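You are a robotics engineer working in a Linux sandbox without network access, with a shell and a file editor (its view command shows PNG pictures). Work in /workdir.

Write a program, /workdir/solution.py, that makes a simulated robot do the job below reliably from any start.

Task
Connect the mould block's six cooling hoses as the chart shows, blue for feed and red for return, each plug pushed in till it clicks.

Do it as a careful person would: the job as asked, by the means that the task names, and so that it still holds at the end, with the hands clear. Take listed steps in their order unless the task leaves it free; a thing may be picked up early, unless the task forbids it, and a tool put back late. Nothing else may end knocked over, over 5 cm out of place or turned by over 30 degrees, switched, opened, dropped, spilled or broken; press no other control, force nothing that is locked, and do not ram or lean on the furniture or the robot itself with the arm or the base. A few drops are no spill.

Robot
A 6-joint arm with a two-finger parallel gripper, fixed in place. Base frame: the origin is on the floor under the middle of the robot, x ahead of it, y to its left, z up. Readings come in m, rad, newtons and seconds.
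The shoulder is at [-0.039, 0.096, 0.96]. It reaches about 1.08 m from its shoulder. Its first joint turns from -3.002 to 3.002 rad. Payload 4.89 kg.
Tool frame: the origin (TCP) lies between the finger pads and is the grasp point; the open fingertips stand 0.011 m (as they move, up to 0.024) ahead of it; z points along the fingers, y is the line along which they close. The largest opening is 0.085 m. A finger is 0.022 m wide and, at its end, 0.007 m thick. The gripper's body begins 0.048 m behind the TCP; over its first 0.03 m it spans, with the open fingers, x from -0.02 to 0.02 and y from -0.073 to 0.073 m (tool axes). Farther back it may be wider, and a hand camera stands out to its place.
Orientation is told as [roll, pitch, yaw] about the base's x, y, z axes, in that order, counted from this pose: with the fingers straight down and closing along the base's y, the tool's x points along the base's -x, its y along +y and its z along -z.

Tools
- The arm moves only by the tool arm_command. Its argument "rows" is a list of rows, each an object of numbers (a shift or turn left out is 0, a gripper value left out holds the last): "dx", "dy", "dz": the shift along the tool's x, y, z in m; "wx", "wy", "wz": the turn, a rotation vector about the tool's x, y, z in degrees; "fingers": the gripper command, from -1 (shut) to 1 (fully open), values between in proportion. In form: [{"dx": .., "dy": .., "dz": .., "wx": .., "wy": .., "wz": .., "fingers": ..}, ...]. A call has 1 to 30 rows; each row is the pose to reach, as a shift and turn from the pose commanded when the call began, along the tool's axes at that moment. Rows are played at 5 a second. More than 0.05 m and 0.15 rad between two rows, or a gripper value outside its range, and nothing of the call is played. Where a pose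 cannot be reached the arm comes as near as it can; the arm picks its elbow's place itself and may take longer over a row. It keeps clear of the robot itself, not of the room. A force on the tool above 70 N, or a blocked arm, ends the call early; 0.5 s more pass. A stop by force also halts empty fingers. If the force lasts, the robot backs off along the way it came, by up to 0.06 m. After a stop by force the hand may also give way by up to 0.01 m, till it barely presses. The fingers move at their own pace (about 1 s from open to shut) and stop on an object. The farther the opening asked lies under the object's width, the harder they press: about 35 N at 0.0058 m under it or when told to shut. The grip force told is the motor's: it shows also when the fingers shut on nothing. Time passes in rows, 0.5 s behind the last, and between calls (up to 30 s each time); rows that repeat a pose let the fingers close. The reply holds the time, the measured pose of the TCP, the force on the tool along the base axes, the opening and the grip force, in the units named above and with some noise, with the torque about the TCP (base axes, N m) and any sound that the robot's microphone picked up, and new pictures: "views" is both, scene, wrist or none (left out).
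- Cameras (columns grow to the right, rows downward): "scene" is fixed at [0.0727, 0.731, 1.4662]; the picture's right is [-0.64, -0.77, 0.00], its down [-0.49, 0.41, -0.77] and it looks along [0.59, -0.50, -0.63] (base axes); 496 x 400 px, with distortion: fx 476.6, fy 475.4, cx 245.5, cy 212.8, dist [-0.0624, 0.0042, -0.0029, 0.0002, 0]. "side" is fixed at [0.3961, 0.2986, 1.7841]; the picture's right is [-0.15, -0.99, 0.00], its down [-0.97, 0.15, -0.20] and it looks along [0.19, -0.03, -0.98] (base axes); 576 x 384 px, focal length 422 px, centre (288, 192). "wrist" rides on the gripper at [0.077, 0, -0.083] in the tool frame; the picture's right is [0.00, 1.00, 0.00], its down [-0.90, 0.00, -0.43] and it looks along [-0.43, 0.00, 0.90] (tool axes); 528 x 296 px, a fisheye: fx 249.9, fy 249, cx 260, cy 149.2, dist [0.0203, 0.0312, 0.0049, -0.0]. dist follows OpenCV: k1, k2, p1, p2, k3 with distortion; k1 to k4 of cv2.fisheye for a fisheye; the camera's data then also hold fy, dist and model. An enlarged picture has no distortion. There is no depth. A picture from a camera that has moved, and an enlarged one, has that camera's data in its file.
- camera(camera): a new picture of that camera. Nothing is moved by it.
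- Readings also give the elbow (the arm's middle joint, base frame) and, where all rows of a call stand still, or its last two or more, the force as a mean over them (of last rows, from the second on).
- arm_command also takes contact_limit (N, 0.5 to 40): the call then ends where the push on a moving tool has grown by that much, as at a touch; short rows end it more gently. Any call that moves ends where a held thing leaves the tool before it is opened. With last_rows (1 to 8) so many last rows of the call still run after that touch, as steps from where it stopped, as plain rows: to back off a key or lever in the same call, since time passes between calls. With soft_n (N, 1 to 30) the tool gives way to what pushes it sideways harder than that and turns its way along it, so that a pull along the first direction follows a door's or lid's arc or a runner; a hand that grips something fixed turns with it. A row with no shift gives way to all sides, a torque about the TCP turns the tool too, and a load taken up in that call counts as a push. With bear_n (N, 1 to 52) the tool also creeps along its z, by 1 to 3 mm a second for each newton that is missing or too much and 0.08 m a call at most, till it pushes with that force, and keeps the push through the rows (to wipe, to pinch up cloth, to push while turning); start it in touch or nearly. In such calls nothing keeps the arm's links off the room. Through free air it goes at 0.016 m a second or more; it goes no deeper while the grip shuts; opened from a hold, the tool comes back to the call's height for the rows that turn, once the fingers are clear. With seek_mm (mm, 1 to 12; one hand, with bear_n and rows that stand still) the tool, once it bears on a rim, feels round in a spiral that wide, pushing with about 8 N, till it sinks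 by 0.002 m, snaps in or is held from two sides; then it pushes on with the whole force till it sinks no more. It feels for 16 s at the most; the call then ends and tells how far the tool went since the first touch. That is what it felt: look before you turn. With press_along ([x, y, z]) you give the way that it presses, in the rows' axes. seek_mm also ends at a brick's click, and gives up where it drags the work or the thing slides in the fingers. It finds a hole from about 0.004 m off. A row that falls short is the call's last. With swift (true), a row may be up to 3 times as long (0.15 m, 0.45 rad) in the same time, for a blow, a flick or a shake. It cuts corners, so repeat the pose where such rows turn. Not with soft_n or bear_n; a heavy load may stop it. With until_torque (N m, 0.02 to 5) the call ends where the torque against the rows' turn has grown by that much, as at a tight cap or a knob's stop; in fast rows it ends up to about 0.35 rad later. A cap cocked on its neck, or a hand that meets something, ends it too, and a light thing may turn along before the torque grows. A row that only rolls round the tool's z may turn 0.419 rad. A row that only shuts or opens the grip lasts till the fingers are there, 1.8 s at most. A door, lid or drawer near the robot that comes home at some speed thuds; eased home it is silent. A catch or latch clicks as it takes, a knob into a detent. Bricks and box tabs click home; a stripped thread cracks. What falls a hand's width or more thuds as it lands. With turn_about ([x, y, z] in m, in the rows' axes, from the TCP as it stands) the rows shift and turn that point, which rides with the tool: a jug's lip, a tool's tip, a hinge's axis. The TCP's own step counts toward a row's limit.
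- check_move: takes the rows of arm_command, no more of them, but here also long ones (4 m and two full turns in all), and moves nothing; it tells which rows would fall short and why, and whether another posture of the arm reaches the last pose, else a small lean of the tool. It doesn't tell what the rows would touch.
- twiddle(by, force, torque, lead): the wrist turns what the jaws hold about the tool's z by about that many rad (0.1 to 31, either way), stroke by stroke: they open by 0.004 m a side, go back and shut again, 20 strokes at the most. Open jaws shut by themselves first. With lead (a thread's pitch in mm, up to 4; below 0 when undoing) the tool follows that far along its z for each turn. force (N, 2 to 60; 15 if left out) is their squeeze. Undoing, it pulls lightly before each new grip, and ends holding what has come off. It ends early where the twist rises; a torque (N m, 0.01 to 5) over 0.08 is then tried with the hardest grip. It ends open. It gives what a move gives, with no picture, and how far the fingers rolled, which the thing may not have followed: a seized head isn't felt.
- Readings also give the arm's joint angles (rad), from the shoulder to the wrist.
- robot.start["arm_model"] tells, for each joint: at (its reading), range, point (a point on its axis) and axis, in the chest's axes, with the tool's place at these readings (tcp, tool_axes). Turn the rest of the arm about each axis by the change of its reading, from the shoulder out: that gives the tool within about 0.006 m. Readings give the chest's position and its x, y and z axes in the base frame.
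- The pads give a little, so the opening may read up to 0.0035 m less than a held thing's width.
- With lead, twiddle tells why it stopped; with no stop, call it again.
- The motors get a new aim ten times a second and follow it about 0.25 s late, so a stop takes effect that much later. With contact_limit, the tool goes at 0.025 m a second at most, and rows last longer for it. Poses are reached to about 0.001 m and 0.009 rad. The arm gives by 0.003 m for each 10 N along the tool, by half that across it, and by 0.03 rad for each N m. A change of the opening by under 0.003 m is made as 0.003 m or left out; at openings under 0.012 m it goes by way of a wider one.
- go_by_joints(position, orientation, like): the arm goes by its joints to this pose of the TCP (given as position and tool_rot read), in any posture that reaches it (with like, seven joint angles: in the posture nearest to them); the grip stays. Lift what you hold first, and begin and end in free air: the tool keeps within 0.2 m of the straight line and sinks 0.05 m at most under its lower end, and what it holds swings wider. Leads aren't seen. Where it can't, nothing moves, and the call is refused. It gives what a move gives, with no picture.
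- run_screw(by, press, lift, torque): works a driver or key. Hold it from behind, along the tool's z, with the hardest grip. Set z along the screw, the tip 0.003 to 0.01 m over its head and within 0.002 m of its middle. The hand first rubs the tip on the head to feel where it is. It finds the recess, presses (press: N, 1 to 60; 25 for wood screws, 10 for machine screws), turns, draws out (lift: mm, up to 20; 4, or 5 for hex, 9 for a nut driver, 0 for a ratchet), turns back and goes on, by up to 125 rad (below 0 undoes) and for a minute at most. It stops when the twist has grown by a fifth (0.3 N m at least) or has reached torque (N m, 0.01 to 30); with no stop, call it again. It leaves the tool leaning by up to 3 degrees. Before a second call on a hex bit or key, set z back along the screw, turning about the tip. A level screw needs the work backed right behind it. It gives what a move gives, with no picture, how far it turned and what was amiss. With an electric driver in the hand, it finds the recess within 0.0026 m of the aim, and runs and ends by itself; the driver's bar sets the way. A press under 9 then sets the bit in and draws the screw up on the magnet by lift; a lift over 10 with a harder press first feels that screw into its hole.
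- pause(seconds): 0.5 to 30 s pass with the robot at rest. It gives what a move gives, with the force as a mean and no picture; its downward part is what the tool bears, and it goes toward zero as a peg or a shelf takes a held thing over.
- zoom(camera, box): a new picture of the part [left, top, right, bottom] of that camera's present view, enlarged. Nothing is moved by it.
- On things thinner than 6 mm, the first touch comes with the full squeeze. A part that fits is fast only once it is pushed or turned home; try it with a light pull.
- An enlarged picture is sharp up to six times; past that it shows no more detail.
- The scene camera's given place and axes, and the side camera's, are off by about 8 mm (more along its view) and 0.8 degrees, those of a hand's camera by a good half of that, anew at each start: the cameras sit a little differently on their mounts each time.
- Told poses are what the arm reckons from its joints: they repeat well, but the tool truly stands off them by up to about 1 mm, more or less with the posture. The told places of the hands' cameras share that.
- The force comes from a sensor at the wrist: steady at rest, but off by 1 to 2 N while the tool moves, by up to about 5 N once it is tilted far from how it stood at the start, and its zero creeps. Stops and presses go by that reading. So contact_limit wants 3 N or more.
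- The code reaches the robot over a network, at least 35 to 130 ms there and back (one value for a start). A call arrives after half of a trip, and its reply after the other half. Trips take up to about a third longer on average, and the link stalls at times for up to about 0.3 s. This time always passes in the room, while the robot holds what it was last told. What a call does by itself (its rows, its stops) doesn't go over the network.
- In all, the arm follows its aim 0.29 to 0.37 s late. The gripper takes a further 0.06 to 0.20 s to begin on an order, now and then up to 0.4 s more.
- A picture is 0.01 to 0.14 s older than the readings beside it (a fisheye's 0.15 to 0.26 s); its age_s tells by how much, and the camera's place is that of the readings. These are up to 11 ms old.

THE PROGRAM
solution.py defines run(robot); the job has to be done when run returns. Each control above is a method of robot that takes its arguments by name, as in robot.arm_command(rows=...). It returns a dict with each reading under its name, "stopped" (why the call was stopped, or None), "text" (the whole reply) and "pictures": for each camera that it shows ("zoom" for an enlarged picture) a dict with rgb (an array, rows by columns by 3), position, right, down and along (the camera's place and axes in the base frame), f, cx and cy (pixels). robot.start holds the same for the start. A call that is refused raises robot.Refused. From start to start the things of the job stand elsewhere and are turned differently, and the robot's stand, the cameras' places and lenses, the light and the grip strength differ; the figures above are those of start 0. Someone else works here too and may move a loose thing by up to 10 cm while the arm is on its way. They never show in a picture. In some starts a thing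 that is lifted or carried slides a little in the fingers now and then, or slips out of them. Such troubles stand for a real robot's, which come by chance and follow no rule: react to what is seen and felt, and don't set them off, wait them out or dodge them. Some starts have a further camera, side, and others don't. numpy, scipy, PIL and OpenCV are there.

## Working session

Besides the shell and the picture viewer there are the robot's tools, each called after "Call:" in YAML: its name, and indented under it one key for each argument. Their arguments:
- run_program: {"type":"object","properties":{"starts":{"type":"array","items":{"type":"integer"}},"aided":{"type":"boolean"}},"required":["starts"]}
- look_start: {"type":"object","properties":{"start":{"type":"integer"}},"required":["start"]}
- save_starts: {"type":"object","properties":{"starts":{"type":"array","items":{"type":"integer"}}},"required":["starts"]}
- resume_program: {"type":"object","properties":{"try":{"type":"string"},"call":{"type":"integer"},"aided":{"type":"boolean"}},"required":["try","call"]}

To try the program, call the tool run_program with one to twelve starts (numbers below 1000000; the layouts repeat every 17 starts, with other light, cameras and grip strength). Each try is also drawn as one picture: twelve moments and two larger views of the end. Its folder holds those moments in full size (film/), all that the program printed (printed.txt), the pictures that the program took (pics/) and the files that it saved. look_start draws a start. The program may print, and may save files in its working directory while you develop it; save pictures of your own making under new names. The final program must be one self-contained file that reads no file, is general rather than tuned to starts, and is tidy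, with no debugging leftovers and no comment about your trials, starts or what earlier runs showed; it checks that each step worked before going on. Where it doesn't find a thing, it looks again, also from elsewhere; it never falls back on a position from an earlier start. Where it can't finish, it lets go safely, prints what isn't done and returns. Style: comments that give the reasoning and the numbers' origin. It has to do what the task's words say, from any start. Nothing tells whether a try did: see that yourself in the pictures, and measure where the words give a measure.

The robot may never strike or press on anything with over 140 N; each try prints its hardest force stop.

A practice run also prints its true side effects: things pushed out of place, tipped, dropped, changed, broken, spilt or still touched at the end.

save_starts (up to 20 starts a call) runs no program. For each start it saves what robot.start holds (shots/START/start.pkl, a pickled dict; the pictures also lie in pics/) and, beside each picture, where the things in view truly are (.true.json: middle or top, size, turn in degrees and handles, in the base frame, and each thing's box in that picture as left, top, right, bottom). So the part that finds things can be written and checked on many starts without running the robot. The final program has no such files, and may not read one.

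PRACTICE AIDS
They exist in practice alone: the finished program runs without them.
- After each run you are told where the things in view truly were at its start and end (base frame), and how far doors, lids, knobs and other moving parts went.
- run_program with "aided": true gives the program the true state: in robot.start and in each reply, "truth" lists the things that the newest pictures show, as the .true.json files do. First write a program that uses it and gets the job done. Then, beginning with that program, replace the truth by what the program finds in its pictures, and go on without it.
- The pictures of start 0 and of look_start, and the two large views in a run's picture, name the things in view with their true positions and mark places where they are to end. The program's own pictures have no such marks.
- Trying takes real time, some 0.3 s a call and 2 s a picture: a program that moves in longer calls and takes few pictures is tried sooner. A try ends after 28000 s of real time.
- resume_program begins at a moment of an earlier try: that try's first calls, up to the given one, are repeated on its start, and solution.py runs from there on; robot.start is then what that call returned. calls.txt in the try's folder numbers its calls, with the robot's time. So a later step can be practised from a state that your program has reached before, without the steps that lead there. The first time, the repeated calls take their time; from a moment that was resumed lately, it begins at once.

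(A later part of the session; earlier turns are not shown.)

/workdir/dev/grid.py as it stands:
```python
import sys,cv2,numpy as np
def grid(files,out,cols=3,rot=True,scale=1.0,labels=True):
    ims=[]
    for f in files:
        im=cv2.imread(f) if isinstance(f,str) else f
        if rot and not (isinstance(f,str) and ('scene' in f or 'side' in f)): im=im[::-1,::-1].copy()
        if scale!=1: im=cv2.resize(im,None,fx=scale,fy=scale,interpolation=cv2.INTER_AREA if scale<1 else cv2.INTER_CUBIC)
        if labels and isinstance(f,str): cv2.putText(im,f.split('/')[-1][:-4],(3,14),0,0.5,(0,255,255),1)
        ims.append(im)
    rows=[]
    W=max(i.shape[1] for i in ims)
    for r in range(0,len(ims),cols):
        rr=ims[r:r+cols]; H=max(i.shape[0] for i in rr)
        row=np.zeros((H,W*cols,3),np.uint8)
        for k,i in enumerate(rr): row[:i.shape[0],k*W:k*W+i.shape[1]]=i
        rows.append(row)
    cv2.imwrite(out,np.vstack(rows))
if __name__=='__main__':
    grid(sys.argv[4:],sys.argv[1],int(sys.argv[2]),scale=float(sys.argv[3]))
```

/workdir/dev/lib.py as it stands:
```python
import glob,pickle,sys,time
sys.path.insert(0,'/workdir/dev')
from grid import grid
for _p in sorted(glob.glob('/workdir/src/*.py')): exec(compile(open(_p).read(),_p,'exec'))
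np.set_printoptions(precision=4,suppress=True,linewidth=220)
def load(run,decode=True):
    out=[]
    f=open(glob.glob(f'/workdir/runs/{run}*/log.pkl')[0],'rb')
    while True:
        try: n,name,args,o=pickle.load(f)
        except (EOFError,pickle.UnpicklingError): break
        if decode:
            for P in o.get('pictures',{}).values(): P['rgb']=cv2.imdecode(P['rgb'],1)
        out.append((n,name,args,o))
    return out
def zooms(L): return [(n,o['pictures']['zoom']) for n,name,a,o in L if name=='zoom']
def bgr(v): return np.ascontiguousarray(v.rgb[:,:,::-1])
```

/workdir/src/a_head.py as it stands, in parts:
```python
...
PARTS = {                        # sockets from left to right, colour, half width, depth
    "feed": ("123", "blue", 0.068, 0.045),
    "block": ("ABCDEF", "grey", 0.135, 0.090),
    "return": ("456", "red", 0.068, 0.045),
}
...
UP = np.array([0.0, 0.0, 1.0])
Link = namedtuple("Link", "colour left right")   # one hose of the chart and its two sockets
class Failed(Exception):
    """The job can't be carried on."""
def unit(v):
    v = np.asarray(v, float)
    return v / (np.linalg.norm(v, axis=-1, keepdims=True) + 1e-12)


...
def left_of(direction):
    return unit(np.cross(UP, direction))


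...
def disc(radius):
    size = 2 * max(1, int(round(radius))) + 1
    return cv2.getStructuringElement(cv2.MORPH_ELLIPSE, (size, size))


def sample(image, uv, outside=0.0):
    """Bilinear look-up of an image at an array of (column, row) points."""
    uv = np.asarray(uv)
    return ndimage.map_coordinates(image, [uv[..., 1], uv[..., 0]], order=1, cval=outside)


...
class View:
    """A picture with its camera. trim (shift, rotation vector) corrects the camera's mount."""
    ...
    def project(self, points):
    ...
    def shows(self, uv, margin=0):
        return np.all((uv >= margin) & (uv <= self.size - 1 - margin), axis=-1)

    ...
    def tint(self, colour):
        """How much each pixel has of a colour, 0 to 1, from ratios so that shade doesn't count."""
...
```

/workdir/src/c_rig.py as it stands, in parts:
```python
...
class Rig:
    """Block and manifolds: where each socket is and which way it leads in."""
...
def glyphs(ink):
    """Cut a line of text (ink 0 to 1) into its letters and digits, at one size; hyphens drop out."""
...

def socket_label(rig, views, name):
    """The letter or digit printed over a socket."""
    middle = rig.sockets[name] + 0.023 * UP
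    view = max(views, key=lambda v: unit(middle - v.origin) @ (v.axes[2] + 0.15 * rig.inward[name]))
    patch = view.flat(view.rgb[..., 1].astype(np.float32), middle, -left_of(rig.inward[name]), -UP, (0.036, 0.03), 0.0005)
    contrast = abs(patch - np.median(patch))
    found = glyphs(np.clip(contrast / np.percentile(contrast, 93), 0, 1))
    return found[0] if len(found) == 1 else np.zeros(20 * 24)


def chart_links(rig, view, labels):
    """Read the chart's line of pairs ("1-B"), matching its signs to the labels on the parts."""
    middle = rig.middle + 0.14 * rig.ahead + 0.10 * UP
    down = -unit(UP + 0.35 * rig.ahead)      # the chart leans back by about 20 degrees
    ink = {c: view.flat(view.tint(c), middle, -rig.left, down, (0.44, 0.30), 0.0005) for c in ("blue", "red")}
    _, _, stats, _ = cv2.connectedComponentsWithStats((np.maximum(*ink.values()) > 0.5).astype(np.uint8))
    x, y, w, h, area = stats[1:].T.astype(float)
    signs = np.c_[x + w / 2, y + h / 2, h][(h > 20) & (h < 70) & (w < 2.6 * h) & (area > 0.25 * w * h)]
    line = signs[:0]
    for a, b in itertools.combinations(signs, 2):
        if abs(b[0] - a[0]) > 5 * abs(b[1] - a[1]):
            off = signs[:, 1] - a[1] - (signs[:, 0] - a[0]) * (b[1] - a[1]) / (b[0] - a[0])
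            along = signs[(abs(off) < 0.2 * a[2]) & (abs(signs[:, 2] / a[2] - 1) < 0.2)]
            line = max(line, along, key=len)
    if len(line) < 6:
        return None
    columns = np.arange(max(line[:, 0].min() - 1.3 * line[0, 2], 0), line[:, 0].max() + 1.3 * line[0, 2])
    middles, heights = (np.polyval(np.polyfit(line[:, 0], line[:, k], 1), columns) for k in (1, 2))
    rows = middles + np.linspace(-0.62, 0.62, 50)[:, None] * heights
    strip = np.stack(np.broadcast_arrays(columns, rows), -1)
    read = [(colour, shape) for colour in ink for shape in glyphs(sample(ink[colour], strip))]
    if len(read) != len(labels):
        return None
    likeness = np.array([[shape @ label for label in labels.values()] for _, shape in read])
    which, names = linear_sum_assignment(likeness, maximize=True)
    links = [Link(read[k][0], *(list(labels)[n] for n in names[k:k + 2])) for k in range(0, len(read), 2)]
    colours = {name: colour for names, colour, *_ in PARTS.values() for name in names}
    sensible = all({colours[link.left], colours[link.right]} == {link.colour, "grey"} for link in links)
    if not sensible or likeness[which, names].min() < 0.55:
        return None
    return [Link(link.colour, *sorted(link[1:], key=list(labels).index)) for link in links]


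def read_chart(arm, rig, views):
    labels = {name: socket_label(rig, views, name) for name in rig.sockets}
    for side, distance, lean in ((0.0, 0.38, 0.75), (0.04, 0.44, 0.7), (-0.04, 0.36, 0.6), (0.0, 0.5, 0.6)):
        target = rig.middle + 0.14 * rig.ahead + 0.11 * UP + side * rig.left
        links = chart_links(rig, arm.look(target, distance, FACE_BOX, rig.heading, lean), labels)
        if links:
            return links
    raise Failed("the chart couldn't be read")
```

Call:
run_program:
  starts: [0,2,3,4,6,7,8,9,10,11,13,15]
  aided: true

```text
start 0: the program ran to its end; ended at 46 s after 35 calls; force stops 0; side effects: none; picture: runs/010_start0/film.png
truly, at the start (base frame, m): blue hose middle [0.558, 0.585, 0.745]; blue hose plug middle [0.662, 0.564, 0.748], turned 65.0 degrees; blue hose plug middle [0.641, 0.519, 0.748], turned 65.0 degrees; blue hose middle [0.575, 0.426, 0.745]; blue hose plug middle [0.682, 0.426, 0.748], turned 77.0 degrees; blue hose plug middle [0.67, 0.377, 0.748], turned 77.0 degrees; blue hose middle [0.564, 0.278, 0.745]; blue hose plug middle [0.657, 0.33, 0.748], turned 106.0 degrees; blue hose plug middle [0.671, 0.282, 0.748], turned 106.0 degrees; red hose middle [0.586, 0.205, 0.747]; red hose plug middle [0.688, 0.232, 0.748], turned 91.0 degrees; red hose plug middle [0.69, 0.182, 0.749], turned 91.0 degrees; red hose middle [0.581, 0.143, 0.748]; red hose plug middle [0.675, 0.102, 0.749], turned 54.0 degrees; red hose plug middle [0.661, 0.076, 0.748], turned 63.0 degrees; red hose middle [0.595, -0.042, 0.745]
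truly, at the end (base frame, m): blue hose middle [0.558, 0.585, 0.745]; blue hose plug middle [0.662, 0.564, 0.748], turned 65.0 degrees; blue hose plug middle [0.641, 0.519, 0.748], turned 65.0 degrees; blue hose middle [0.575, 0.426, 0.745]; blue hose plug middle [0.682, 0.426, 0.748], turned 77.0 degrees; blue hose plug middle [0.67, 0.377, 0.748], turned 77.0 degrees; blue hose middle [0.564, 0.278, 0.745]; blue hose plug middle [0.657, 0.33, 0.748], turned 106.0 degrees; blue hose plug middle [0.671, 0.282, 0.748], turned 106.0 degrees; red hose middle [0.586, 0.205, 0.747]; red hose plug middle [0.688, 0.232, 0.748], turned 91.0 degrees; red hose plug middle [0.69, 0.182, 0.749], turned 91.0 degrees; red hose middle [0.581, 0.143, 0.748]; red hose plug middle [0.675, 0.102, 0.749], turned 54.0 degrees; red hose plug middle [0.661, 0.076, 0.748], turned 63.0 degrees; red hose middle [0.595, -0.042, 0.745]
trim [-0.001  -0.0036  0.0041 -0.0007 -0.0024 -0.0028] bench 0.7406 [-0.0012  0.0215  0.0016] [0.7558 0.5152 0.7886] [ 0.7559 -0.0041  0.7886]
the chart couldn't be read
26.7

start 2: the program ran to its end; ended at 45 s after 35 calls; force stops 0; side effects: none; picture: runs/010_start2/film.png
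truly, at the start (base frame, m): blue hose middle [0.644, 0.447, 0.745]; blue hose plug middle [0.744, 0.482, 0.748], turned 96.0 degrees; blue hose plug middle [0.75, 0.433, 0.748], turned 96.0 degrees; blue hose middle [0.66, 0.349, 0.745]; blue hose plug middle [0.765, 0.369, 0.748], turned 87.0 degrees; blue hose plug middle [0.762, 0.319, 0.748], turned 87.0 degrees; blue hose middle [0.745, 0.245, 0.748]; blue hose plug middle [0.84, 0.286, 0.748], turned 101.0 degrees; blue hose plug middle [0.85, 0.255, 0.748], turned 106.0 degrees; red hose middle [0.773, 0.195, 0.748]; red hose plug middle [0.877, 0.172, 0.749], turned 65.0 degrees; red hose plug middle [0.855, 0.128, 0.748], turned 65.0 degrees; red hose middle [0.717, 0.081, 0.745]; red hose plug middle [0.823, 0.072, 0.748], turned 72.0 degrees; red hose plug middle [0.807, 0.024, 0.748], turned 72.0 degrees; red hose middle [0.646, -0.087, 0.745]
truly, at the end (base frame, m): blue hose middle [0.644, 0.447, 0.745]; blue hose plug middle [0.744, 0.482, 0.748], turned 96.0 degrees; blue hose plug middle [0.75, 0.433, 0.748], turned 96.0 degrees; blue hose middle [0.66, 0.349, 0.745]; blue hose plug middle [0.765, 0.369, 0.748], turned 87.0 degrees; blue hose plug middle [0.762, 0.319, 0.748], turned 87.0 degrees; blue hose middle [0.745, 0.245, 0.748]; blue hose plug middle [0.84, 0.286, 0.748], turned 101.0 degrees; blue hose plug middle [0.85, 0.255, 0.748], turned 106.0 degrees; red hose middle [0.773, 0.195, 0.748]; red hose plug middle [0.877, 0.172, 0.749], turned 65.0 degrees; red hose plug middle [0.855, 0.128, 0.748], turned 65.0 degrees; red hose middle [0.717, 0.081, 0.745]; red hose plug middle [0.823, 0.072, 0.748], turned 72.0 degrees; red hose plug middle [0.807, 0.024, 0.748], turned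 72.0 degrees; red hose middle [0.646, -0.087, 0.745]
trim [-0.0027  0.006   0.0057 -0.0012 -0.0039 -0.004 ] bench 0.7404 [-0.0016  0.0126  0.    ] [0.9059 0.4644 0.7884] [ 0.9057 -0.0551  0.7884]
the chart couldn't be read
26.8

start 3: the program ran to its end; ended at 48 s after 35 calls; force stops 0; side effects: none; picture: runs/010_start3/film.png
truly, at the start (base frame, m): blue hose middle [0.696, 0.544, 0.745]; blue hose plug middle [0.802, 0.533, 0.748], turned 70.0 degrees; blue hose plug middle [0.785, 0.486, 0.748], turned 70.0 degrees; blue hose middle [0.705, 0.424, 0.745]; blue hose plug middle [0.807, 0.392, 0.748], turned 59.0 degrees; blue hose plug middle [0.782, 0.349, 0.748], turned 59.0 degrees; blue hose middle [0.704, 0.32, 0.745]; blue hose plug middle [0.807, 0.292, 0.748], turned 61.0 degrees; blue hose plug middle [0.783, 0.248, 0.748], turned 61.0 degrees; red hose middle [0.623, 0.123, 0.745]; red hose plug middle [0.713, 0.182, 0.748], turned 111.0 degrees; red hose plug middle [0.726, 0.139, 0.748], turned 112.0 degrees; red hose middle [0.642, -0.018, 0.756]; red hose plug middle [0.694, 0.067, 0.75], turned -20.0 degrees; red hose plug middle [0.717, 0.047, 0.749], turned -55.0 degrees; red hose middle [0.707, -0.005, 0.745]
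truly, at the end (base frame, m): blue hose middle [0.696, 0.544, 0.745]; blue hose plug middle [0.802, 0.533, 0.748], turned 70.0 degrees; blue hose plug middle [0.785, 0.486, 0.748], turned 70.0 degrees; blue hose middle [0.705, 0.424, 0.745]; blue hose plug middle [0.807, 0.392, 0.748], turned 59.0 degrees; blue hose plug middle [0.782, 0.349, 0.748], turned 59.0 degrees; blue hose middle [0.704, 0.32, 0.745]; blue hose plug middle [0.807, 0.292, 0.748], turned 61.0 degrees; blue hose plug middle [0.783, 0.248, 0.748], turned 61.0 degrees; red hose middle [0.623, 0.123, 0.745]; red hose plug middle [0.713, 0.182, 0.748], turned 111.0 degrees; red hose plug middle [0.726, 0.139, 0.748], turned 112.0 degrees; red hose middle [0.642, -0.018, 0.756]; red hose plug middle [0.694, 0.067, 0.75], turned -20.0 degrees; red hose plug middle [0.717, 0.047, 0.749], turned -55.0 degrees; red hose middle [0.707, -0.005, 0.745]
trim [ 0.0013  0.0005  0.0061 -0.001  -0.001   0.0017] bench 0.7402 [0.0005 0.0688 0.0007] [0.8561 0.4659 0.7882] [ 0.8563 -0.0541  0.7882]
the chart couldn't be read
28.7

start 4: the program ran to its end; ended at 46 s after 35 calls; force stops 0; side effects: none; picture: runs/010_start4/film.png
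truly, at the start (base frame, m): blue hose middle [0.72, 0.589, 0.749]; blue hose plug middle [0.821, 0.587, 0.75], turned -83.0 degrees; blue hose plug middle [0.817, 0.559, 0.749], turned -115.0 degrees; blue hose middle [0.67, 0.446, 0.745]; blue hose plug middle [0.776, 0.451, 0.748], turned 79.0 degrees; blue hose plug middle [0.767, 0.396, 0.748], turned 76.0 degrees; blue hose middle [0.68, 0.348, 0.745]; blue hose plug middle [0.783, 0.322, 0.748], turned 62.0 degrees; blue hose plug middle [0.76, 0.277, 0.748], turned 62.0 degrees; red hose middle [0.675, 0.207, 0.745]; red hose plug middle [0.781, 0.216, 0.748], turned 81.0 degrees; red hose plug middle [0.773, 0.166, 0.748], turned 81.0 degrees; red hose middle [0.683, 0.085, 0.745]; red hose plug middle [0.785, 0.116, 0.748], turned 93.0 degrees; red hose plug middle [0.787, 0.066, 0.748], turned 93.0 degrees; red hose middle [0.672, -0.002, 0.745]
truly, at the end (base frame, m): blue hose middle [0.72, 0.589, 0.749]; blue hose plug middle [0.821, 0.587, 0.75], turned -83.0 degrees; blue hose plug middle [0.817, 0.559, 0.749], turned -115.0 degrees; blue hose middle [0.67, 0.446, 0.745]; blue hose plug middle [0.776, 0.451, 0.748], turned 79.0 degrees; blue hose plug middle [0.767, 0.396, 0.748], turned 76.0 degrees; blue hose middle [0.68, 0.348, 0.745]; blue hose plug middle [0.783, 0.322, 0.748], turned 62.0 degrees; blue hose plug middle [0.76, 0.277, 0.748], turned 62.0 degrees; red hose middle [0.675, 0.207, 0.745]; red hose plug middle [0.781, 0.216, 0.748], turned 81.0 degrees; red hose plug middle [0.773, 0.166, 0.748], turned 81.0 degrees; red hose middle [0.683, 0.085, 0.745]; red hose plug middle [0.785, 0.116, 0.748], turned 93.0 degrees; red hose plug middle [0.787, 0.066, 0.748], turned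 93.0 degrees; red hose middle [0.672, -0.002, 0.745]
trim [-0.0028  0.0027  0.0025 -0.0007 -0.0058 -0.0015] bench 0.7413 [-0.0008  0.0009  0.0009] [0.8566 0.5154 0.7893] [ 0.8568 -0.0046  0.7893]
the chart couldn't be read
26.3

start 6: the program ran to its end; ended at 45 s after 35 calls; force stops 0; side effects: none; picture: runs/010_start6/film.png
truly, at the start (base frame, m): blue hose middle [0.532, 0.628, 0.745]; blue hose plug middle [0.638, 0.624, 0.748], turned 74.0 degrees; blue hose plug middle [0.625, 0.575, 0.748], turned 74.0 degrees; blue hose middle [0.567, 0.462, 0.745]; blue hose plug middle [0.652, 0.525, 0.748], turned 113.0 degrees; blue hose plug middle [0.673, 0.476, 0.748], turned 111.0 degrees; blue hose middle [0.6, 0.398, 0.747]; blue hose plug middle [0.706, 0.402, 0.749], turned 79.0 degrees; blue hose plug middle [0.699, 0.36, 0.748], turned 83.0 degrees; red hose middle [0.543, 0.334, 0.745]; red hose plug middle [0.649, 0.33, 0.748], turned 74.0 degrees; red hose plug middle [0.635, 0.281, 0.748], turned 74.0 degrees; red hose middle [0.593, 0.176, 0.753]; red hose plug middle [0.69, 0.213, 0.749], turned 97.0 degrees; red hose plug middle [0.698, 0.182, 0.748], turned 105.0 degrees; red hose middle [0.529, 0.131, 0.747]
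truly, at the end (base frame, m): blue hose middle [0.532, 0.628, 0.745]; blue hose plug middle [0.638, 0.624, 0.748], turned 74.0 degrees; blue hose plug middle [0.625, 0.575, 0.748], turned 74.0 degrees; blue hose middle [0.567, 0.462, 0.745]; blue hose plug middle [0.652, 0.525, 0.748], turned 113.0 degrees; blue hose plug middle [0.673, 0.476, 0.748], turned 111.0 degrees; blue hose middle [0.6, 0.398, 0.747]; blue hose plug middle [0.706, 0.402, 0.749], turned 79.0 degrees; blue hose plug middle [0.699, 0.36, 0.748], turned 83.0 degrees; red hose middle [0.543, 0.334, 0.745]; red hose plug middle [0.649, 0.33, 0.748], turned 74.0 degrees; red hose plug middle [0.635, 0.281, 0.748], turned 74.0 degrees; red hose middle [0.593, 0.176, 0.753]; red hose plug middle [0.69, 0.213, 0.749], turned 97.0 degrees; red hose plug middle [0.698, 0.182, 0.748], turned 105.0 degrees; red hose middle [0.529, 0.131, 0.747]
trim [-0.0035  0.0028  0.0038  0.0052  0.0043 -0.001 ] bench 0.7418 [ 0.0015  0.0994 -0.0002] [0.7571 0.6154 0.7898] [0.7573 0.0952 0.7898]
the chart couldn't be read
24.0

start 7: the program ran to its end; ended at 46 s after 35 calls; force stops 0; side effects: none; picture: runs/010_start7/film.png
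truly, at the start (base frame, m): blue hose middle [0.608, 0.624, 0.745]; blue hose plug middle [0.714, 0.627, 0.748], turned 78.0 degrees; blue hose plug middle [0.704, 0.578, 0.748], turned 78.0 degrees; blue hose middle [0.657, 0.464, 0.745]; blue hose plug middle [0.746, 0.521, 0.748], turned 108.0 degrees; blue hose plug middle [0.763, 0.474, 0.748], turned 109.0 degrees; blue hose middle [0.673, 0.466, 0.752]; blue hose plug middle [0.736, 0.384, 0.749], turned 26.0 degrees; blue hose plug middle [0.717, 0.371, 0.749], turned 37.0 degrees; red hose middle [0.619, 0.274, 0.745]; red hose plug middle [0.71, 0.329, 0.748], turned 107.0 degrees; red hose plug middle [0.725, 0.281, 0.748], turned 108.0 degrees; red hose middle [0.653, 0.188, 0.745]; red hose plug middle [0.752, 0.228, 0.748], turned 98.0 degrees; red hose plug middle [0.759, 0.178, 0.748], turned 99.0 degrees; red hose middle [0.591, 0.102, 0.745]
truly, at the end (base frame, m): blue hose middle [0.608, 0.624, 0.745]; blue hose plug middle [0.714, 0.627, 0.748], turned 78.0 degrees; blue hose plug middle [0.704, 0.578, 0.748], turned 78.0 degrees; blue hose middle [0.657, 0.464, 0.745]; blue hose plug middle [0.746, 0.521, 0.748], turned 108.0 degrees; blue hose plug middle [0.763, 0.474, 0.748], turned 109.0 degrees; blue hose middle [0.673, 0.466, 0.752]; blue hose plug middle [0.736, 0.384, 0.749], turned 26.0 degrees; blue hose plug middle [0.717, 0.371, 0.749], turned 37.0 degrees; red hose middle [0.619, 0.274, 0.745]; red hose plug middle [0.71, 0.329, 0.748], turned 107.0 degrees; red hose plug middle [0.725, 0.281, 0.748], turned 108.0 degrees; red hose middle [0.653, 0.188, 0.745]; red hose plug middle [0.752, 0.228, 0.748], turned 98.0 degrees; red hose plug middle [0.759, 0.178, 0.748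], turned 99.0 degrees; red hose middle [0.591, 0.102, 0.745]
trim [-0.0013 -0.0029 -0.0096  0.0119  0.0041 -0.0003] bench 0.7408 [-0.0012  0.0003 -0.0006] [0.8074 0.6144 0.7888] [0.8072 0.0942 0.7888]
the chart couldn't be read
35.4

start 8: the program ran to its end; ended at 39 s after 29 calls; force stops 0; side effects: none; picture: runs/010_start8/film.png
truly, at the start (base frame, m): blue hose middle [0.634, 0.472, 0.754]; blue hose plug middle [0.734, 0.461, 0.749], turned -90.0 degrees; blue hose plug middle [0.718, 0.417, 0.749], turned -132.0 degrees; blue hose middle [0.68, 0.42, 0.745]; blue hose plug middle [0.783, 0.391, 0.748], turned 60.0 degrees; blue hose plug middle [0.759, 0.347, 0.748], turned 61.0 degrees; blue hose middle [0.634, 0.234, 0.745]; blue hose plug middle [0.73, 0.28, 0.748], turned 102.0 degrees; blue hose plug middle [0.74, 0.231, 0.748], turned 102.0 degrees; red hose middle [0.644, 0.142, 0.745]; red hose plug middle [0.742, 0.18, 0.748], turned 98.0 degrees; red hose plug middle [0.749, 0.132, 0.748], turned 98.0 degrees; red hose middle [0.708, 0.07, 0.745]; red hose plug middle [0.815, 0.067, 0.748], turned 75.0 degrees; red hose plug middle [0.801, 0.019, 0.748], turned 75.0 degrees; red hose middle [0.574, -0.041, 0.745]
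truly, at the end (base frame, m): blue hose middle [0.634, 0.472, 0.754]; blue hose plug middle [0.734, 0.461, 0.749], turned -90.0 degrees; blue hose plug middle [0.718, 0.417, 0.749], turned -132.0 degrees; blue hose middle [0.68, 0.42, 0.745]; blue hose plug middle [0.783, 0.391, 0.748], turned 60.0 degrees; blue hose plug middle [0.759, 0.347, 0.748], turned 61.0 degrees; blue hose middle [0.634, 0.234, 0.745]; blue hose plug middle [0.73, 0.28, 0.748], turned 102.0 degrees; blue hose plug middle [0.74, 0.231, 0.748], turned 102.0 degrees; red hose middle [0.644, 0.142, 0.745]; red hose plug middle [0.742, 0.18, 0.748], turned 98.0 degrees; red hose plug middle [0.749, 0.132, 0.748], turned 98.0 degrees; red hose middle [0.708, 0.07, 0.745]; red hose plug middle [0.815, 0.067, 0.748], turned 75.0 degrees; red hose plug middle [0.801, 0.019, 0.748], turned 75.0 degrees; red hose middle [0.574, -0.041, 0.745]
trim [ 0.0028  0.0018 -0.0049  0.0016  0.0033 -0.009 ] bench 0.7407 [0.0009 0.0008 0.0011] [0.856  0.4655 0.7887] [ 0.8566 -0.0545  0.7887]
b1B b2C b3A rD6 rE4 rF5
27.6

start 9: the program ran to its end; ended at 47 s after 35 calls; force stops 0; side effects: none; picture: runs/010_start9/film.png
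truly, at the start (base frame, m): blue hose middle [0.527, 0.442, 0.745]; blue hose plug middle [0.633, 0.442, 0.748], turned 76.0 degrees; blue hose plug middle [0.621, 0.393, 0.748], turned 77.0 degrees; blue hose middle [0.482, 0.251, 0.745]; blue hose plug middle [0.588, 0.26, 0.748], turned 81.0 degrees; blue hose plug middle [0.58, 0.21, 0.748], turned 81.0 degrees; blue hose middle [0.576, 0.189, 0.748]; blue hose plug middle [0.676, 0.22, 0.749], turned 93.0 degrees; blue hose plug middle [0.681, 0.17, 0.749], turned 95.0 degrees; red hose middle [0.528, 0.116, 0.745]; red hose plug middle [0.633, 0.132, 0.748], turned 85.0 degrees; red hose plug middle [0.629, 0.082, 0.748], turned 85.0 degrees; red hose middle [0.574, -0.047, 0.745]; red hose plug middle [0.656, 0.022, 0.748], turned 117.0 degrees; red hose plug middle [0.678, -0.023, 0.748], turned 117.0 degrees; red hose middle [0.611, -0.151, 0.745]
truly, at the end (base frame, m): blue hose middle [0.527, 0.442, 0.745]; blue hose plug middle [0.633, 0.442, 0.748], turned 76.0 degrees; blue hose plug middle [0.621, 0.393, 0.748], turned 77.0 degrees; blue hose middle [0.482, 0.251, 0.745]; blue hose plug middle [0.588, 0.26, 0.748], turned 81.0 degrees; blue hose plug middle [0.58, 0.21, 0.748], turned 81.0 degrees; blue hose middle [0.576, 0.189, 0.748]; blue hose plug middle [0.676, 0.22, 0.749], turned 93.0 degrees; blue hose plug middle [0.681, 0.17, 0.749], turned 95.0 degrees; red hose middle [0.528, 0.116, 0.745]; red hose plug middle [0.633, 0.132, 0.748], turned 85.0 degrees; red hose plug middle [0.629, 0.082, 0.748], turned 85.0 degrees; red hose middle [0.574, -0.047, 0.745]; red hose plug middle [0.656, 0.022, 0.748], turned 117.0 degrees; red hose plug middle [0.678, -0.023, 0.748], turned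 117.0 degrees; red hose middle [0.611, -0.151, 0.745]
trim [-0.0019 -0.0016 -0.0113  0.0018  0.0067  0.0009] bench 0.7407 [0.0027 0.0008 0.0013] [0.7554 0.4161 0.7887] [ 0.756  -0.1039  0.7887]
the chart couldn't be read
22.5

start 10: the program ran to its end; ended at 40 s after 29 calls; force stops 0; side effects: none; picture: runs/010_start10/film.png
truly, at the start (base frame, m): blue hose middle [0.642, 0.486, 0.745]; blue hose plug middle [0.747, 0.502, 0.748], turned 86.0 degrees; blue hose plug middle [0.743, 0.453, 0.748], turned 86.0 degrees; blue hose middle [0.589, 0.327, 0.745]; blue hose plug middle [0.69, 0.361, 0.748], turned 95.0 degrees; blue hose plug middle [0.695, 0.311, 0.748], turned 95.0 degrees; blue hose middle [0.693, 0.341, 0.752]; blue hose plug middle [0.794, 0.329, 0.748], turned 75.0 degrees; blue hose plug middle [0.781, 0.28, 0.748], turned 76.0 degrees; red hose middle [0.701, 0.146, 0.745]; red hose plug middle [0.799, 0.186, 0.748], turned 99.0 degrees; red hose plug middle [0.807, 0.136, 0.748], turned 99.0 degrees; red hose middle [0.602, 0.056, 0.745]; red hose plug middle [0.702, 0.091, 0.748], turned 96.0 degrees; red hose plug middle [0.707, 0.041, 0.748], turned 96.0 degrees; red hose middle [0.705, -0.124, 0.745]
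truly, at the end (base frame, m): blue hose middle [0.642, 0.486, 0.745]; blue hose plug middle [0.747, 0.502, 0.748], turned 86.0 degrees; blue hose plug middle [0.743, 0.453, 0.748], turned 86.0 degrees; blue hose middle [0.589, 0.327, 0.745]; blue hose plug middle [0.69, 0.361, 0.748], turned 95.0 degrees; blue hose plug middle [0.695, 0.311, 0.748], turned 95.0 degrees; blue hose middle [0.693, 0.341, 0.752]; blue hose plug middle [0.794, 0.329, 0.748], turned 75.0 degrees; blue hose plug middle [0.781, 0.28, 0.748], turned 76.0 degrees; red hose middle [0.701, 0.146, 0.745]; red hose plug middle [0.799, 0.186, 0.748], turned 99.0 degrees; red hose plug middle [0.807, 0.136, 0.748], turned 99.0 degrees; red hose middle [0.602, 0.056, 0.745]; red hose plug middle [0.702, 0.091, 0.748], turned 96.0 degrees; red hose plug middle [0.707, 0.041, 0.748], turned 96.0 degrees; red hose middle [0.705, -0.124, 0.745]
trim [ 0.0039 -0.0014 -0.0029 -0.0038  0.004   0.0058] bench 0.7408 [-0.0014 -0.0006 -0.0004] [0.8572 0.465  0.7888] [ 0.8569 -0.0549  0.7888]
b1B b2C b3A rD6 rE4 rF5
29.9

start 11: the program ran to its end; ended at 42 s after 29 calls; force stops 0; side effects: none; picture: runs/010_start11/film.png
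truly, at the start (base frame, m): blue hose middle [0.595, 0.587, 0.745]; blue hose plug middle [0.701, 0.576, 0.748], turned 71.0 degrees; blue hose plug middle [0.685, 0.528, 0.748], turned 71.0 degrees; blue hose middle [0.594, 0.479, 0.745]; blue hose plug middle [0.7, 0.474, 0.748], turned 74.0 degrees; blue hose plug middle [0.686, 0.426, 0.748], turned 74.0 degrees; blue hose middle [0.655, 0.345, 0.745]; blue hose plug middle [0.759, 0.369, 0.748], turned 89.0 degrees; blue hose plug middle [0.759, 0.319, 0.748], turned 89.0 degrees; red hose middle [0.582, 0.27, 0.745]; red hose plug middle [0.687, 0.284, 0.748], turned 84.0 degrees; red hose plug middle [0.682, 0.234, 0.748], turned 84.0 degrees; red hose middle [0.655, 0.131, 0.745]; red hose plug middle [0.751, 0.176, 0.748], turned 101.0 degrees; red hose plug middle [0.761, 0.127, 0.748], turned 102.0 degrees; red hose middle [0.648, 0.013, 0.745]
truly, at the end (base frame, m): blue hose middle [0.595, 0.587, 0.745]; blue hose plug middle [0.701, 0.576, 0.748], turned 71.0 degrees; blue hose plug middle [0.685, 0.528, 0.748], turned 71.0 degrees; blue hose middle [0.594, 0.479, 0.745]; blue hose plug middle [0.7, 0.474, 0.748], turned 74.0 degrees; blue hose plug middle [0.686, 0.426, 0.748], turned 74.0 degrees; blue hose middle [0.655, 0.345, 0.745]; blue hose plug middle [0.759, 0.369, 0.748], turned 89.0 degrees; blue hose plug middle [0.759, 0.319, 0.748], turned 89.0 degrees; red hose middle [0.582, 0.27, 0.745]; red hose plug middle [0.687, 0.284, 0.748], turned 84.0 degrees; red hose plug middle [0.682, 0.234, 0.748], turned 84.0 degrees; red hose middle [0.655, 0.131, 0.745]; red hose plug middle [0.751, 0.176, 0.748], turned 101.0 degrees; red hose plug middle [0.761, 0.127, 0.748], turned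 102.0 degrees; red hose middle [0.648, 0.013, 0.745]
trim [ 0.0024 -0.0052 -0.0028 -0.004  -0.0035  0.0011] bench 0.7403 [0.0006 0.0794 0.0019] [0.8051 0.5649 0.7883] [0.8056 0.0451 0.7883]
b1B b2C b3A rD6 rE4 rF5
26.3

start 13: the program ran to its end; ended at 44 s after 35 calls; force stops 0; side effects: none; picture: runs/010_start13/film.png
truly, at the start (base frame, m): blue hose middle [0.473, 0.462, 0.745]; blue hose plug middle [0.571, 0.504, 0.748], turned 100.0 degrees; blue hose plug middle [0.579, 0.455, 0.748], turned 100.0 degrees; blue hose middle [0.464, 0.33, 0.748]; blue hose plug middle [0.559, 0.379, 0.749], turned 104.0 degrees; blue hose plug middle [0.57, 0.334, 0.748], turned 106.0 degrees; blue hose middle [0.489, 0.317, 0.754]; blue hose plug middle [0.519, 0.218, 0.749], turned -156.0 degrees; blue hose plug middle [0.495, 0.218, 0.75], turned 171.0 degrees; red hose middle [0.534, 0.154, 0.745]; red hose plug middle [0.635, 0.185, 0.748], turned 94.0 degrees; red hose plug middle [0.638, 0.135, 0.748], turned 94.0 degrees; red hose middle [0.472, 0.068, 0.745]; red hose plug middle [0.577, 0.079, 0.748], turned 83.0 degrees; red hose plug middle [0.571, 0.029, 0.748], turned 82.0 degrees; red hose middle [0.479, -0.023, 0.745]
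truly, at the end (base frame, m): blue hose middle [0.473, 0.462, 0.745]; blue hose plug middle [0.571, 0.504, 0.748], turned 100.0 degrees; blue hose plug middle [0.579, 0.455, 0.748], turned 100.0 degrees; blue hose middle [0.464, 0.33, 0.748]; blue hose plug middle [0.559, 0.379, 0.749], turned 104.0 degrees; blue hose plug middle [0.57, 0.334, 0.748], turned 106.0 degrees; blue hose middle [0.489, 0.317, 0.754]; blue hose plug middle [0.519, 0.218, 0.749], turned -156.0 degrees; blue hose plug middle [0.495, 0.218, 0.75], turned 171.0 degrees; red hose middle [0.534, 0.154, 0.745]; red hose plug middle [0.635, 0.185, 0.748], turned 94.0 degrees; red hose plug middle [0.638, 0.135, 0.748], turned 94.0 degrees; red hose middle [0.472, 0.068, 0.745]; red hose plug middle [0.577, 0.079, 0.748], turned 83.0 degrees; red hose plug middle [0.571, 0.029, 0.748], turned 82.0 degrees; red hose middle [0.479, -0.023, 0.745]
trim [-0.0019  0.0014  0.0005 -0.008   0.0053 -0.0009] bench 0.7412 [-0.0019  0.027   0.0021] [0.7074 0.4654 0.7892] [ 0.7075 -0.0551  0.7892]
the chart couldn't be read
26.9

start 15: the program ran to its end; ended at 45 s after 35 calls; force stops 0; side effects: none; picture: runs/010_start15/film.png
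truly, at the start (base frame, m): blue hose middle [0.588, 0.501, 0.747]; blue hose plug middle [0.627, 0.6, 0.755], turned 146.0 degrees; blue hose plug middle [0.668, 0.571, 0.749], turned 145.0 degrees; blue hose middle [0.641, 0.573, 0.745]; blue hose plug middle [0.745, 0.593, 0.748], turned 87.0 degrees; blue hose plug middle [0.743, 0.543, 0.748], turned 88.0 degrees; blue hose middle [0.626, 0.371, 0.745]; blue hose plug middle [0.714, 0.43, 0.748], turned 110.0 degrees; blue hose plug middle [0.732, 0.383, 0.748], turned 110.0 degrees; red hose middle [0.642, 0.272, 0.745]; red hose plug middle [0.731, 0.328, 0.748], turned 108.0 degrees; red hose plug middle [0.748, 0.281, 0.748], turned 109.0 degrees; red hose middle [0.58, 0.19, 0.745]; red hose plug middle [0.683, 0.199, 0.748], turned 82.0 degrees; red hose plug middle [0.682, 0.167, 0.748], turned 90.0 degrees; red hose middle [0.576, 0.091, 0.745]
truly, at the end (base frame, m): blue hose middle [0.588, 0.501, 0.747]; blue hose plug middle [0.627, 0.6, 0.755], turned 146.0 degrees; blue hose plug middle [0.668, 0.571, 0.749], turned 145.0 degrees; blue hose middle [0.641, 0.573, 0.745]; blue hose plug middle [0.745, 0.593, 0.748], turned 87.0 degrees; blue hose plug middle [0.743, 0.543, 0.748], turned 88.0 degrees; blue hose middle [0.626, 0.371, 0.745]; blue hose plug middle [0.714, 0.43, 0.748], turned 110.0 degrees; blue hose plug middle [0.732, 0.383, 0.748], turned 110.0 degrees; red hose middle [0.642, 0.272, 0.745]; red hose plug middle [0.731, 0.328, 0.748], turned 108.0 degrees; red hose plug middle [0.748, 0.281, 0.748], turned 109.0 degrees; red hose middle [0.58, 0.19, 0.745]; red hose plug middle [0.683, 0.199, 0.748], turned 82.0 degrees; red hose plug middle [0.682, 0.167, 0.748], turned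 90.0 degrees; red hose middle [0.576, 0.091, 0.745]
trim [ 0.0021  0.0045 -0.0094 -0.0008  0.0071  0.0003] bench 0.7409 [-0.0014 -0.0109 -0.0008] [0.807  0.6156 0.7889] [0.8066 0.0955 0.7889]
the chart couldn't be read
29.5
```

```bash
cd /workdir; cat >> dev/lib.py <<'E'
def rig_of_run(run):
    m,h,t=pickle.load(open(glob.glob(f'/workdir/runs/{run}*/rig.pkl')[0],'rb')); return Rig(m,h),t
E
sed -i "s#runs/{run}\*/#runs/{run}/#g" dev/lib.py
cat > dev/t_chart.py <<'E'
exec(open('/workdir/dev/lib.py').read())
ims=[]
for s in [0,2,3,4,6,7,8,9,10,11,13,15]:
    run=f'010_start{s}'; rig,trim=rig_of_run(run); Z=zooms(load(run))
    views=[View(P,trim) for n,P in Z[:7]]
    labels={k:socket_label(rig,views,k) for k in rig.sockets}
    print(s,[bool(chart_links(rig,View(P,trim),labels)) for n,P in Z[7:-6]])
    ims.append(np.hstack([np.clip(128+l.reshape(24,20)*1500,0,255) for l in labels.values()]))
cv2.imwrite('view/g.png',cv2.resize(np.vstack(ims),None,fx=2.5,fy=2.5))
E
python3 dev/t_chart.py
```

```text
0 [False, False, False, False]
2 [False, False, False, False]
3 [False, False, False, False]
4 [False, False, False, False]
6 [False, False, False, False]
7 [False, False, False, False]
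8 [True]
9 [False, False, False, False]
10 [True]
11 [True]
13 [False, False, False, False]
15 [False, False, False, False][ WARN:0@3.769] global loadsave.cpp:1063 imwrite_ Unsupported depth image for selected encoder is fallbacked to CV_8U.
```

View /workdir/view/g.png

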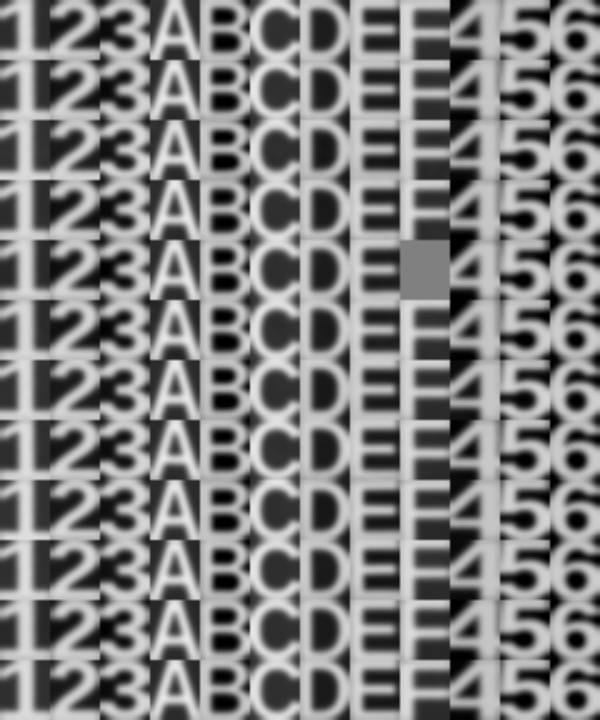

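```bash
cd /workdir; cat > /tmp/t.py <<'E'
exec(open('/workdir/dev/lib.py').read())
src=open('src/c_rig.py').read()
a=src.index('def chart_links'); b=src.index('def read_chart')
exec(src[a:b].replace("    if len(line) < 6:","    global D; D=dict(locals())\n    if len(line) < 6:").replace("    if len(read) != len(labels):","    D=dict(locals())\n    if len(read) != len(labels):").replace("    if not sensible","    D=dict(locals())\n    if not sensible"))
ims=[]
for s in [0,2,3,7,9,8]:
    run=f'010_start{s}'; rig,trim=rig_of_run(run); Z=zooms(load(run))
    views=[View(P,trim) for n,P in Z[:7]]
    labels={k:socket_label(rig,views,k) for k in rig.sockets}
    chart_links(rig,View(Z[7][1],trim),labels)
    print(s,len(D['line']),len(D.get('read',[])),D.get('links'),D['likeness'][D['which'],D['names']].round(2) if 'links' in D else '')
    im=np.uint8(255*np.dstack([D['ink']['blue'],D['ink']['blue']*0,D['ink']['red']]))
    for x,y,h in D['line']: cv2.circle(im,(int(x),int(y)),4,(0,255,0),-1)
    ims.append(im)
grid(ims,'view/g.png',3,rot=False,scale=0.6)
E
python3 /tmp/t.py
```

```text
0 11 11 None 
2 11 10 None 
3 12 12 [Link(colour='blue', left='1', right='B'), Link(colour='blue', left='2', right='C'), Link(colour='blue', left='3', right='A'), Link(colour='red', left='D', right='6'), Link(colour='red', left='E', right='4'), Link(colour='red', left='F', right='5')] [0.53 0.7  0.87 0.91 0.88 0.5  0.96 0.92 0.97 0.97 0.97 0.95]
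7 11 9 None 
9 12 12 [Link(colour='blue', left='1', right='B'), Link(colour='blue', left='2', right='C'), Link(colour='blue', left='3', right='A'), Link(colour='red', left='D', right='6'), Link(colour='red', left='E', right='4'), Link(colour='red', left='F', right='5')] [0.95 0.96 0.93 0.94 0.9  0.53 0.97 0.89 0.92 0.67 0.79 0.83]
8 12 12 [Link(colour='blue', left='1', right='B'), Link(colour='blue', left='2', right='C'), Link(colour='blue', left='3', right='A'), Link(colour='red', left='D', right='6'), Link(colour='red', left='E', right='4'), Link(colour='red', left='F', right='5')] [0.85 0.91 0.95 0.95 0.91 0.91 0.98 0.95 0.97 0.87 0.95 0.93]
```

View /workdir/view/g.png

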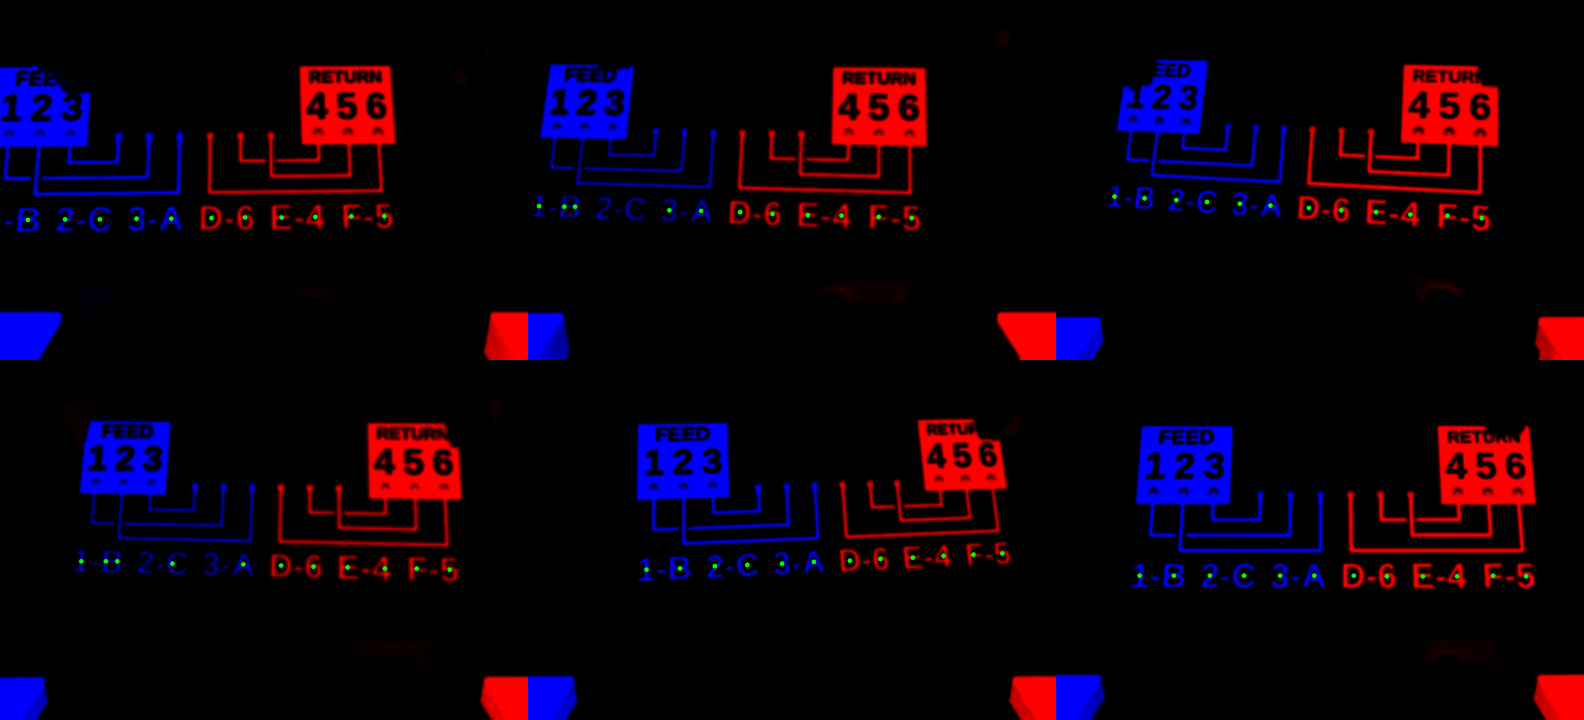

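```bash
cd /workdir; cat > /tmp/t.py <<'E'
exec(open('/workdir/dev/lib.py').read())
np.set_printoptions(precision=2,suppress=True,linewidth=220)
for s in [0,2,3,4,6,7,8,9,10,11,13,15]:
    run=f'010_start{s}'; rig,trim=rig_of_run(run); L=load(run); Z=zooms(L)
    v=View(Z[3][1],trim)
    pts=np.array([rig.sockets[k]+0.0225*left_of(rig.inward[k]) for k in 'BCDEF'])
    col=lambda v,p: np.median(np.array([sample(cv2.blur(v.rgb[...,c].astype(np.float32),(3,3)),v.project(p)) for c in range(3)]).T.reshape(-1,3),0)
    grey=col(v,pts)
    v=View(Z[7][1],trim); f=v.rgb.reshape(-1,3); paper=np.median(f[f.min(1)>np.percentile(f.min(1),88)],0)
    out=[]
    for n,P in Z[-3:-1]:
        v=View(P,trim); f=v.rgb.reshape(-1,3).astype(float)
        bench=np.median(f,0); b=np.median(f[v.tint('blue').ravel()>0.7],0); r=np.median(f[v.tint('red').ravel()>0.7],0); br=np.median(f[v.tint('brass').ravel()>0.7],0)
        out.append(bench/bench[1])
    g=cv2.GaussianBlur(v.rgb[...,1].astype(np.float32),(0,0),2); noise=np.median(abs(v.rgb[...,1]-g))
    print(s,'grey',grey/grey[1],'paper',paper/paper[1],'bench',*out,bench[1],'blue',b,'red',r,'brass',br,'n',round(float(noise),1))
E
python3 /tmp/t.py
```

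```text
0 grey [0.96 1.   1.05] paper [1.01 1.   0.99] bench [0.85 1.   0.98] [0.86 1.   0.99] 126.0 blue [ 42.  77. 149.] red [137.  45.  40.] brass [95. 78. 42.] n 1.1
2 grey [0.98 1.   0.96] paper [1.02 1.   0.92] bench [0.84 1.   0.88] [0.87 1.   0.92] 129.0 blue [ 48.  84. 151.] red [145.  47.  38.] brass [104.  87.  45.] n 0.8
3 grey [0.93 1.   0.98] paper [1.   1.   0.94] bench [0.82 1.   0.89] [0.83 1.   0.9 ] 121.0 blue [ 35.  69. 132.] red [128.  43.  35.] brass [86. 72. 36.] n 1.8
4 grey [0.95 1.   1.04] paper [1. 1. 1.] bench [0.83 1.   0.97] [0.83 1.   0.97] 148.0 blue [ 49.  89. 173.] red [161.  54.  49.] brass [108.  86.  48.] n 1.6
6 grey [0.94 1.   1.04] paper [1.01 1.   0.98] bench [0.84 1.   0.99] [0.84 1.   0.98] 112.0 blue [ 38.  69. 133.] red [125.  40.  36.] brass [86.  69.5 37. ] n 0.8
7 grey [1.   1.   0.98] paper [1.04 1.   0.94] bench [0.86 1.   0.91] [0.87 1.   0.91] 126.0 blue [ 42.  73. 136.] red [136.  43.  36.] brass [88.5 70.  36. ] n 1.6
8 grey [0.97 1.   0.99] paper [1.04 1.   0.95] bench [0.85 1.   0.92] [0.86 1.   0.93] 122.0 blue [ 42.  75. 141.] red [135.  43.  36.] brass [96. 78. 40.] n 1.1
9 grey [0.94 1.   1.  ] paper [1.   1.   0.97] bench [0.84 1.   0.96] [0.83 1.   0.95] 132.0 blue [ 45.  83. 157.] red [153.  51.  45.] brass [107.  88.  46.] n 2.1
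10 grey [0.92 1.   1.  ] paper [0.98 1.   0.96] bench [0.81 1.   0.91] [0.82 1.   0.94] 114.0 blue [ 36.  70. 134.] red [118.  40.  34.] brass [87. 73. 37.] n 1.3
11 grey [0.93 1.   1.04] paper [1.   1.   0.99] bench [0.85 1.   0.99] [0.83 1.   0.98] 136.0 blue [ 46.  83. 161.] red [155.  53.  48.] brass [105.  87.  47.] n 1.0
13 grey [0.89 1.   1.06] paper [0.96 1.   1.02] bench [0.8  1.   0.99] [0.8  1.   1.01] 142.0 blue [ 52.  96. 184.] red [156.  55.  52.] brass [114. 100.  56.] n 0.8
15 grey [0.95 1.   0.99] paper [1.   1.   0.96] bench [0.84 1.   0.94] [0.84 1.   0.93] 147.0 blue [ 49.  88. 163.] red [153.  52.  45.] brass [112.  94.  49.] n 0.8
```

```bash
cd /workdir; python3 - <<'E'
s=open('src/c_rig.py').read()
a=s.index("def socket_label"); b=s.index("def read_chart")
s=s[:a]+'''def socket_label(rig, views, name):
    """The letter or digit printed over a socket, from the views that face it best."""
    middle = rig.sockets[name] + 0.023 * UP
    for view in sorted(views, key=lambda v: -unit(middle - v.origin) @ (v.axes[2] + 0.5 * rig.inward[name])):
        if view.shows(view.project(middle), 25):
            green = view.rgb[..., 1].astype(np.float32)
            patch = view.flat(green, middle, -left_of(rig.inward[name]), -UP, (0.032, 0.03), 0.0005)
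            contrast = abs(patch - np.median(patch))
            found = glyphs(np.clip(contrast / (np.percentile(contrast, 93) + 1), 0, 1))
            if len(found) == 1:
                return found[0]
    raise Failed("a socket's label couldn't be read")


def chart_links(rig, view, labels):
    """Read the chart's line of pairs ("1-B"), matching its signs to the labels on the parts."""
    def flat(image):                         # the chart stands behind the block and leans back by about 25 degrees
        return view.flat(image, rig.middle + 0.14 * rig.ahead + 0.10 * UP, -rig.left, -unit(UP + 0.5 * rig.ahead),
                         (0.6, 0.3), 0.0005)

    light = flat(view.rgb.min(2).astype(np.float32))
    paper = cv2.morphologyEx(light, cv2.MORPH_CLOSE, np.ones((21, 21), np.uint8))
    dark = 1 - light / (paper + 1)
    dark /= np.maximum(cv2.dilate(dark, np.ones((31, 31), np.uint8)), 0.4)
    ink = {c: dark * cv2.dilate(np.uint8(flat(view.tint(c)) > 0.15), disc(4)) for c in ("blue", "red")}
    _, _, stats, _ = cv2.connectedComponentsWithStats((np.maximum(*ink.values()) > 0.5).astype(np.uint8))
    x, y, w, h, area = stats[1:].T.astype(float)
    signs = np.c_[x + w / 2, y + h / 2, h][(h > 20) & (h < 70) & (w > 0.4 * h) & (w < 2.6 * h) & (area > 0.25 * w * h)]
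    line = signs[:0]
    for a, b in itertools.combinations(signs, 2):
        if abs(b[0] - a[0]) > 5 * abs(b[1] - a[1]):
            off = signs[:, 1] - a[1] - (signs[:, 0] - a[0]) * (b[1] - a[1]) / (b[0] - a[0])
            line = max(line, signs[(abs(off) < 0.2 * a[2]) & (abs(signs[:, 2] / a[2] - 1) < 0.2)], key=len)
    if len(line) < 6:
        return None
    columns = np.arange(line[:, 0].min() - 1.3 * line[0, 2], line[:, 0].max() + 1.3 * line[0, 2])
    middles, heights = (np.polyval(np.polyfit(line[:, 0], line[:, k], 1), columns) for k in (1, 2))
    rows = middles + np.linspace(-0.62, 0.62, 50)[:, None] * heights
    colours = {name: colour for names, colour, *_ in PARTS.values() for name in names}
    best = (0.7, None)                       # right signs match by 0.85 and more
    for slant in np.linspace(-0.15, 0.15, 7):
        strip = np.stack([columns + slant * (rows - middles), rows], -1)
        read = [(colour, shape) for colour in ink for shape in glyphs(sample(ink[colour], strip))]
        if len(read) == len(labels):
            likeness = np.array([[shape @ label for label in labels.values()] for _, shape in read])
            which, names = linear_sum_assignment(likeness, maximize=True)
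            links = [Link(read[k][0], *(list(labels)[n] for n in sorted(names[k:k + 2]))) for k in range(0, len(read), 2)]
            sensible = all({colours[link.left], colours[link.right]} == {link.colour, "grey"} for link in links)
            if sensible and likeness[which, names].min() > best[0]:
                best = (likeness[which, names].min(), links)
    print('chart', best[0])  #D
    return best[1]


'''+s[b:]
open('src/c_rig.py','w').write(s)
E
sed -i 's/^cv2.imwrite.*//' dev/t_chart.py; python3 dev/t_chart.py | awk '/^chart/{printf "%.2f ",$2; next}{print}'
```

```text
0.94 0.96 0.70 0.95 0 [True, True, False, True]
0.96 0.95 0.80 0.94 2 [True, True, True, True]
0.95 0.95 0.94 0.92 3 [True, True, True, True]
0.85 0.94 0.94 0.93 4 [True, True, True, True]
0.91 0.93 0.93 0.91 6 [True, True, True, True]
0.92 0.89 0.93 0.89 7 [True, True, True, True]
0.97 8 [True]
0.95 0.96 0.97 0.97 9 [True, True, True, True]
0.94 10 [True]
0.96 11 [True]
0.93 0.93 0.94 0.90 13 [True, True, True, True]
0.70 0.92 0.70 0.94 15 [False, True, False, True]
```

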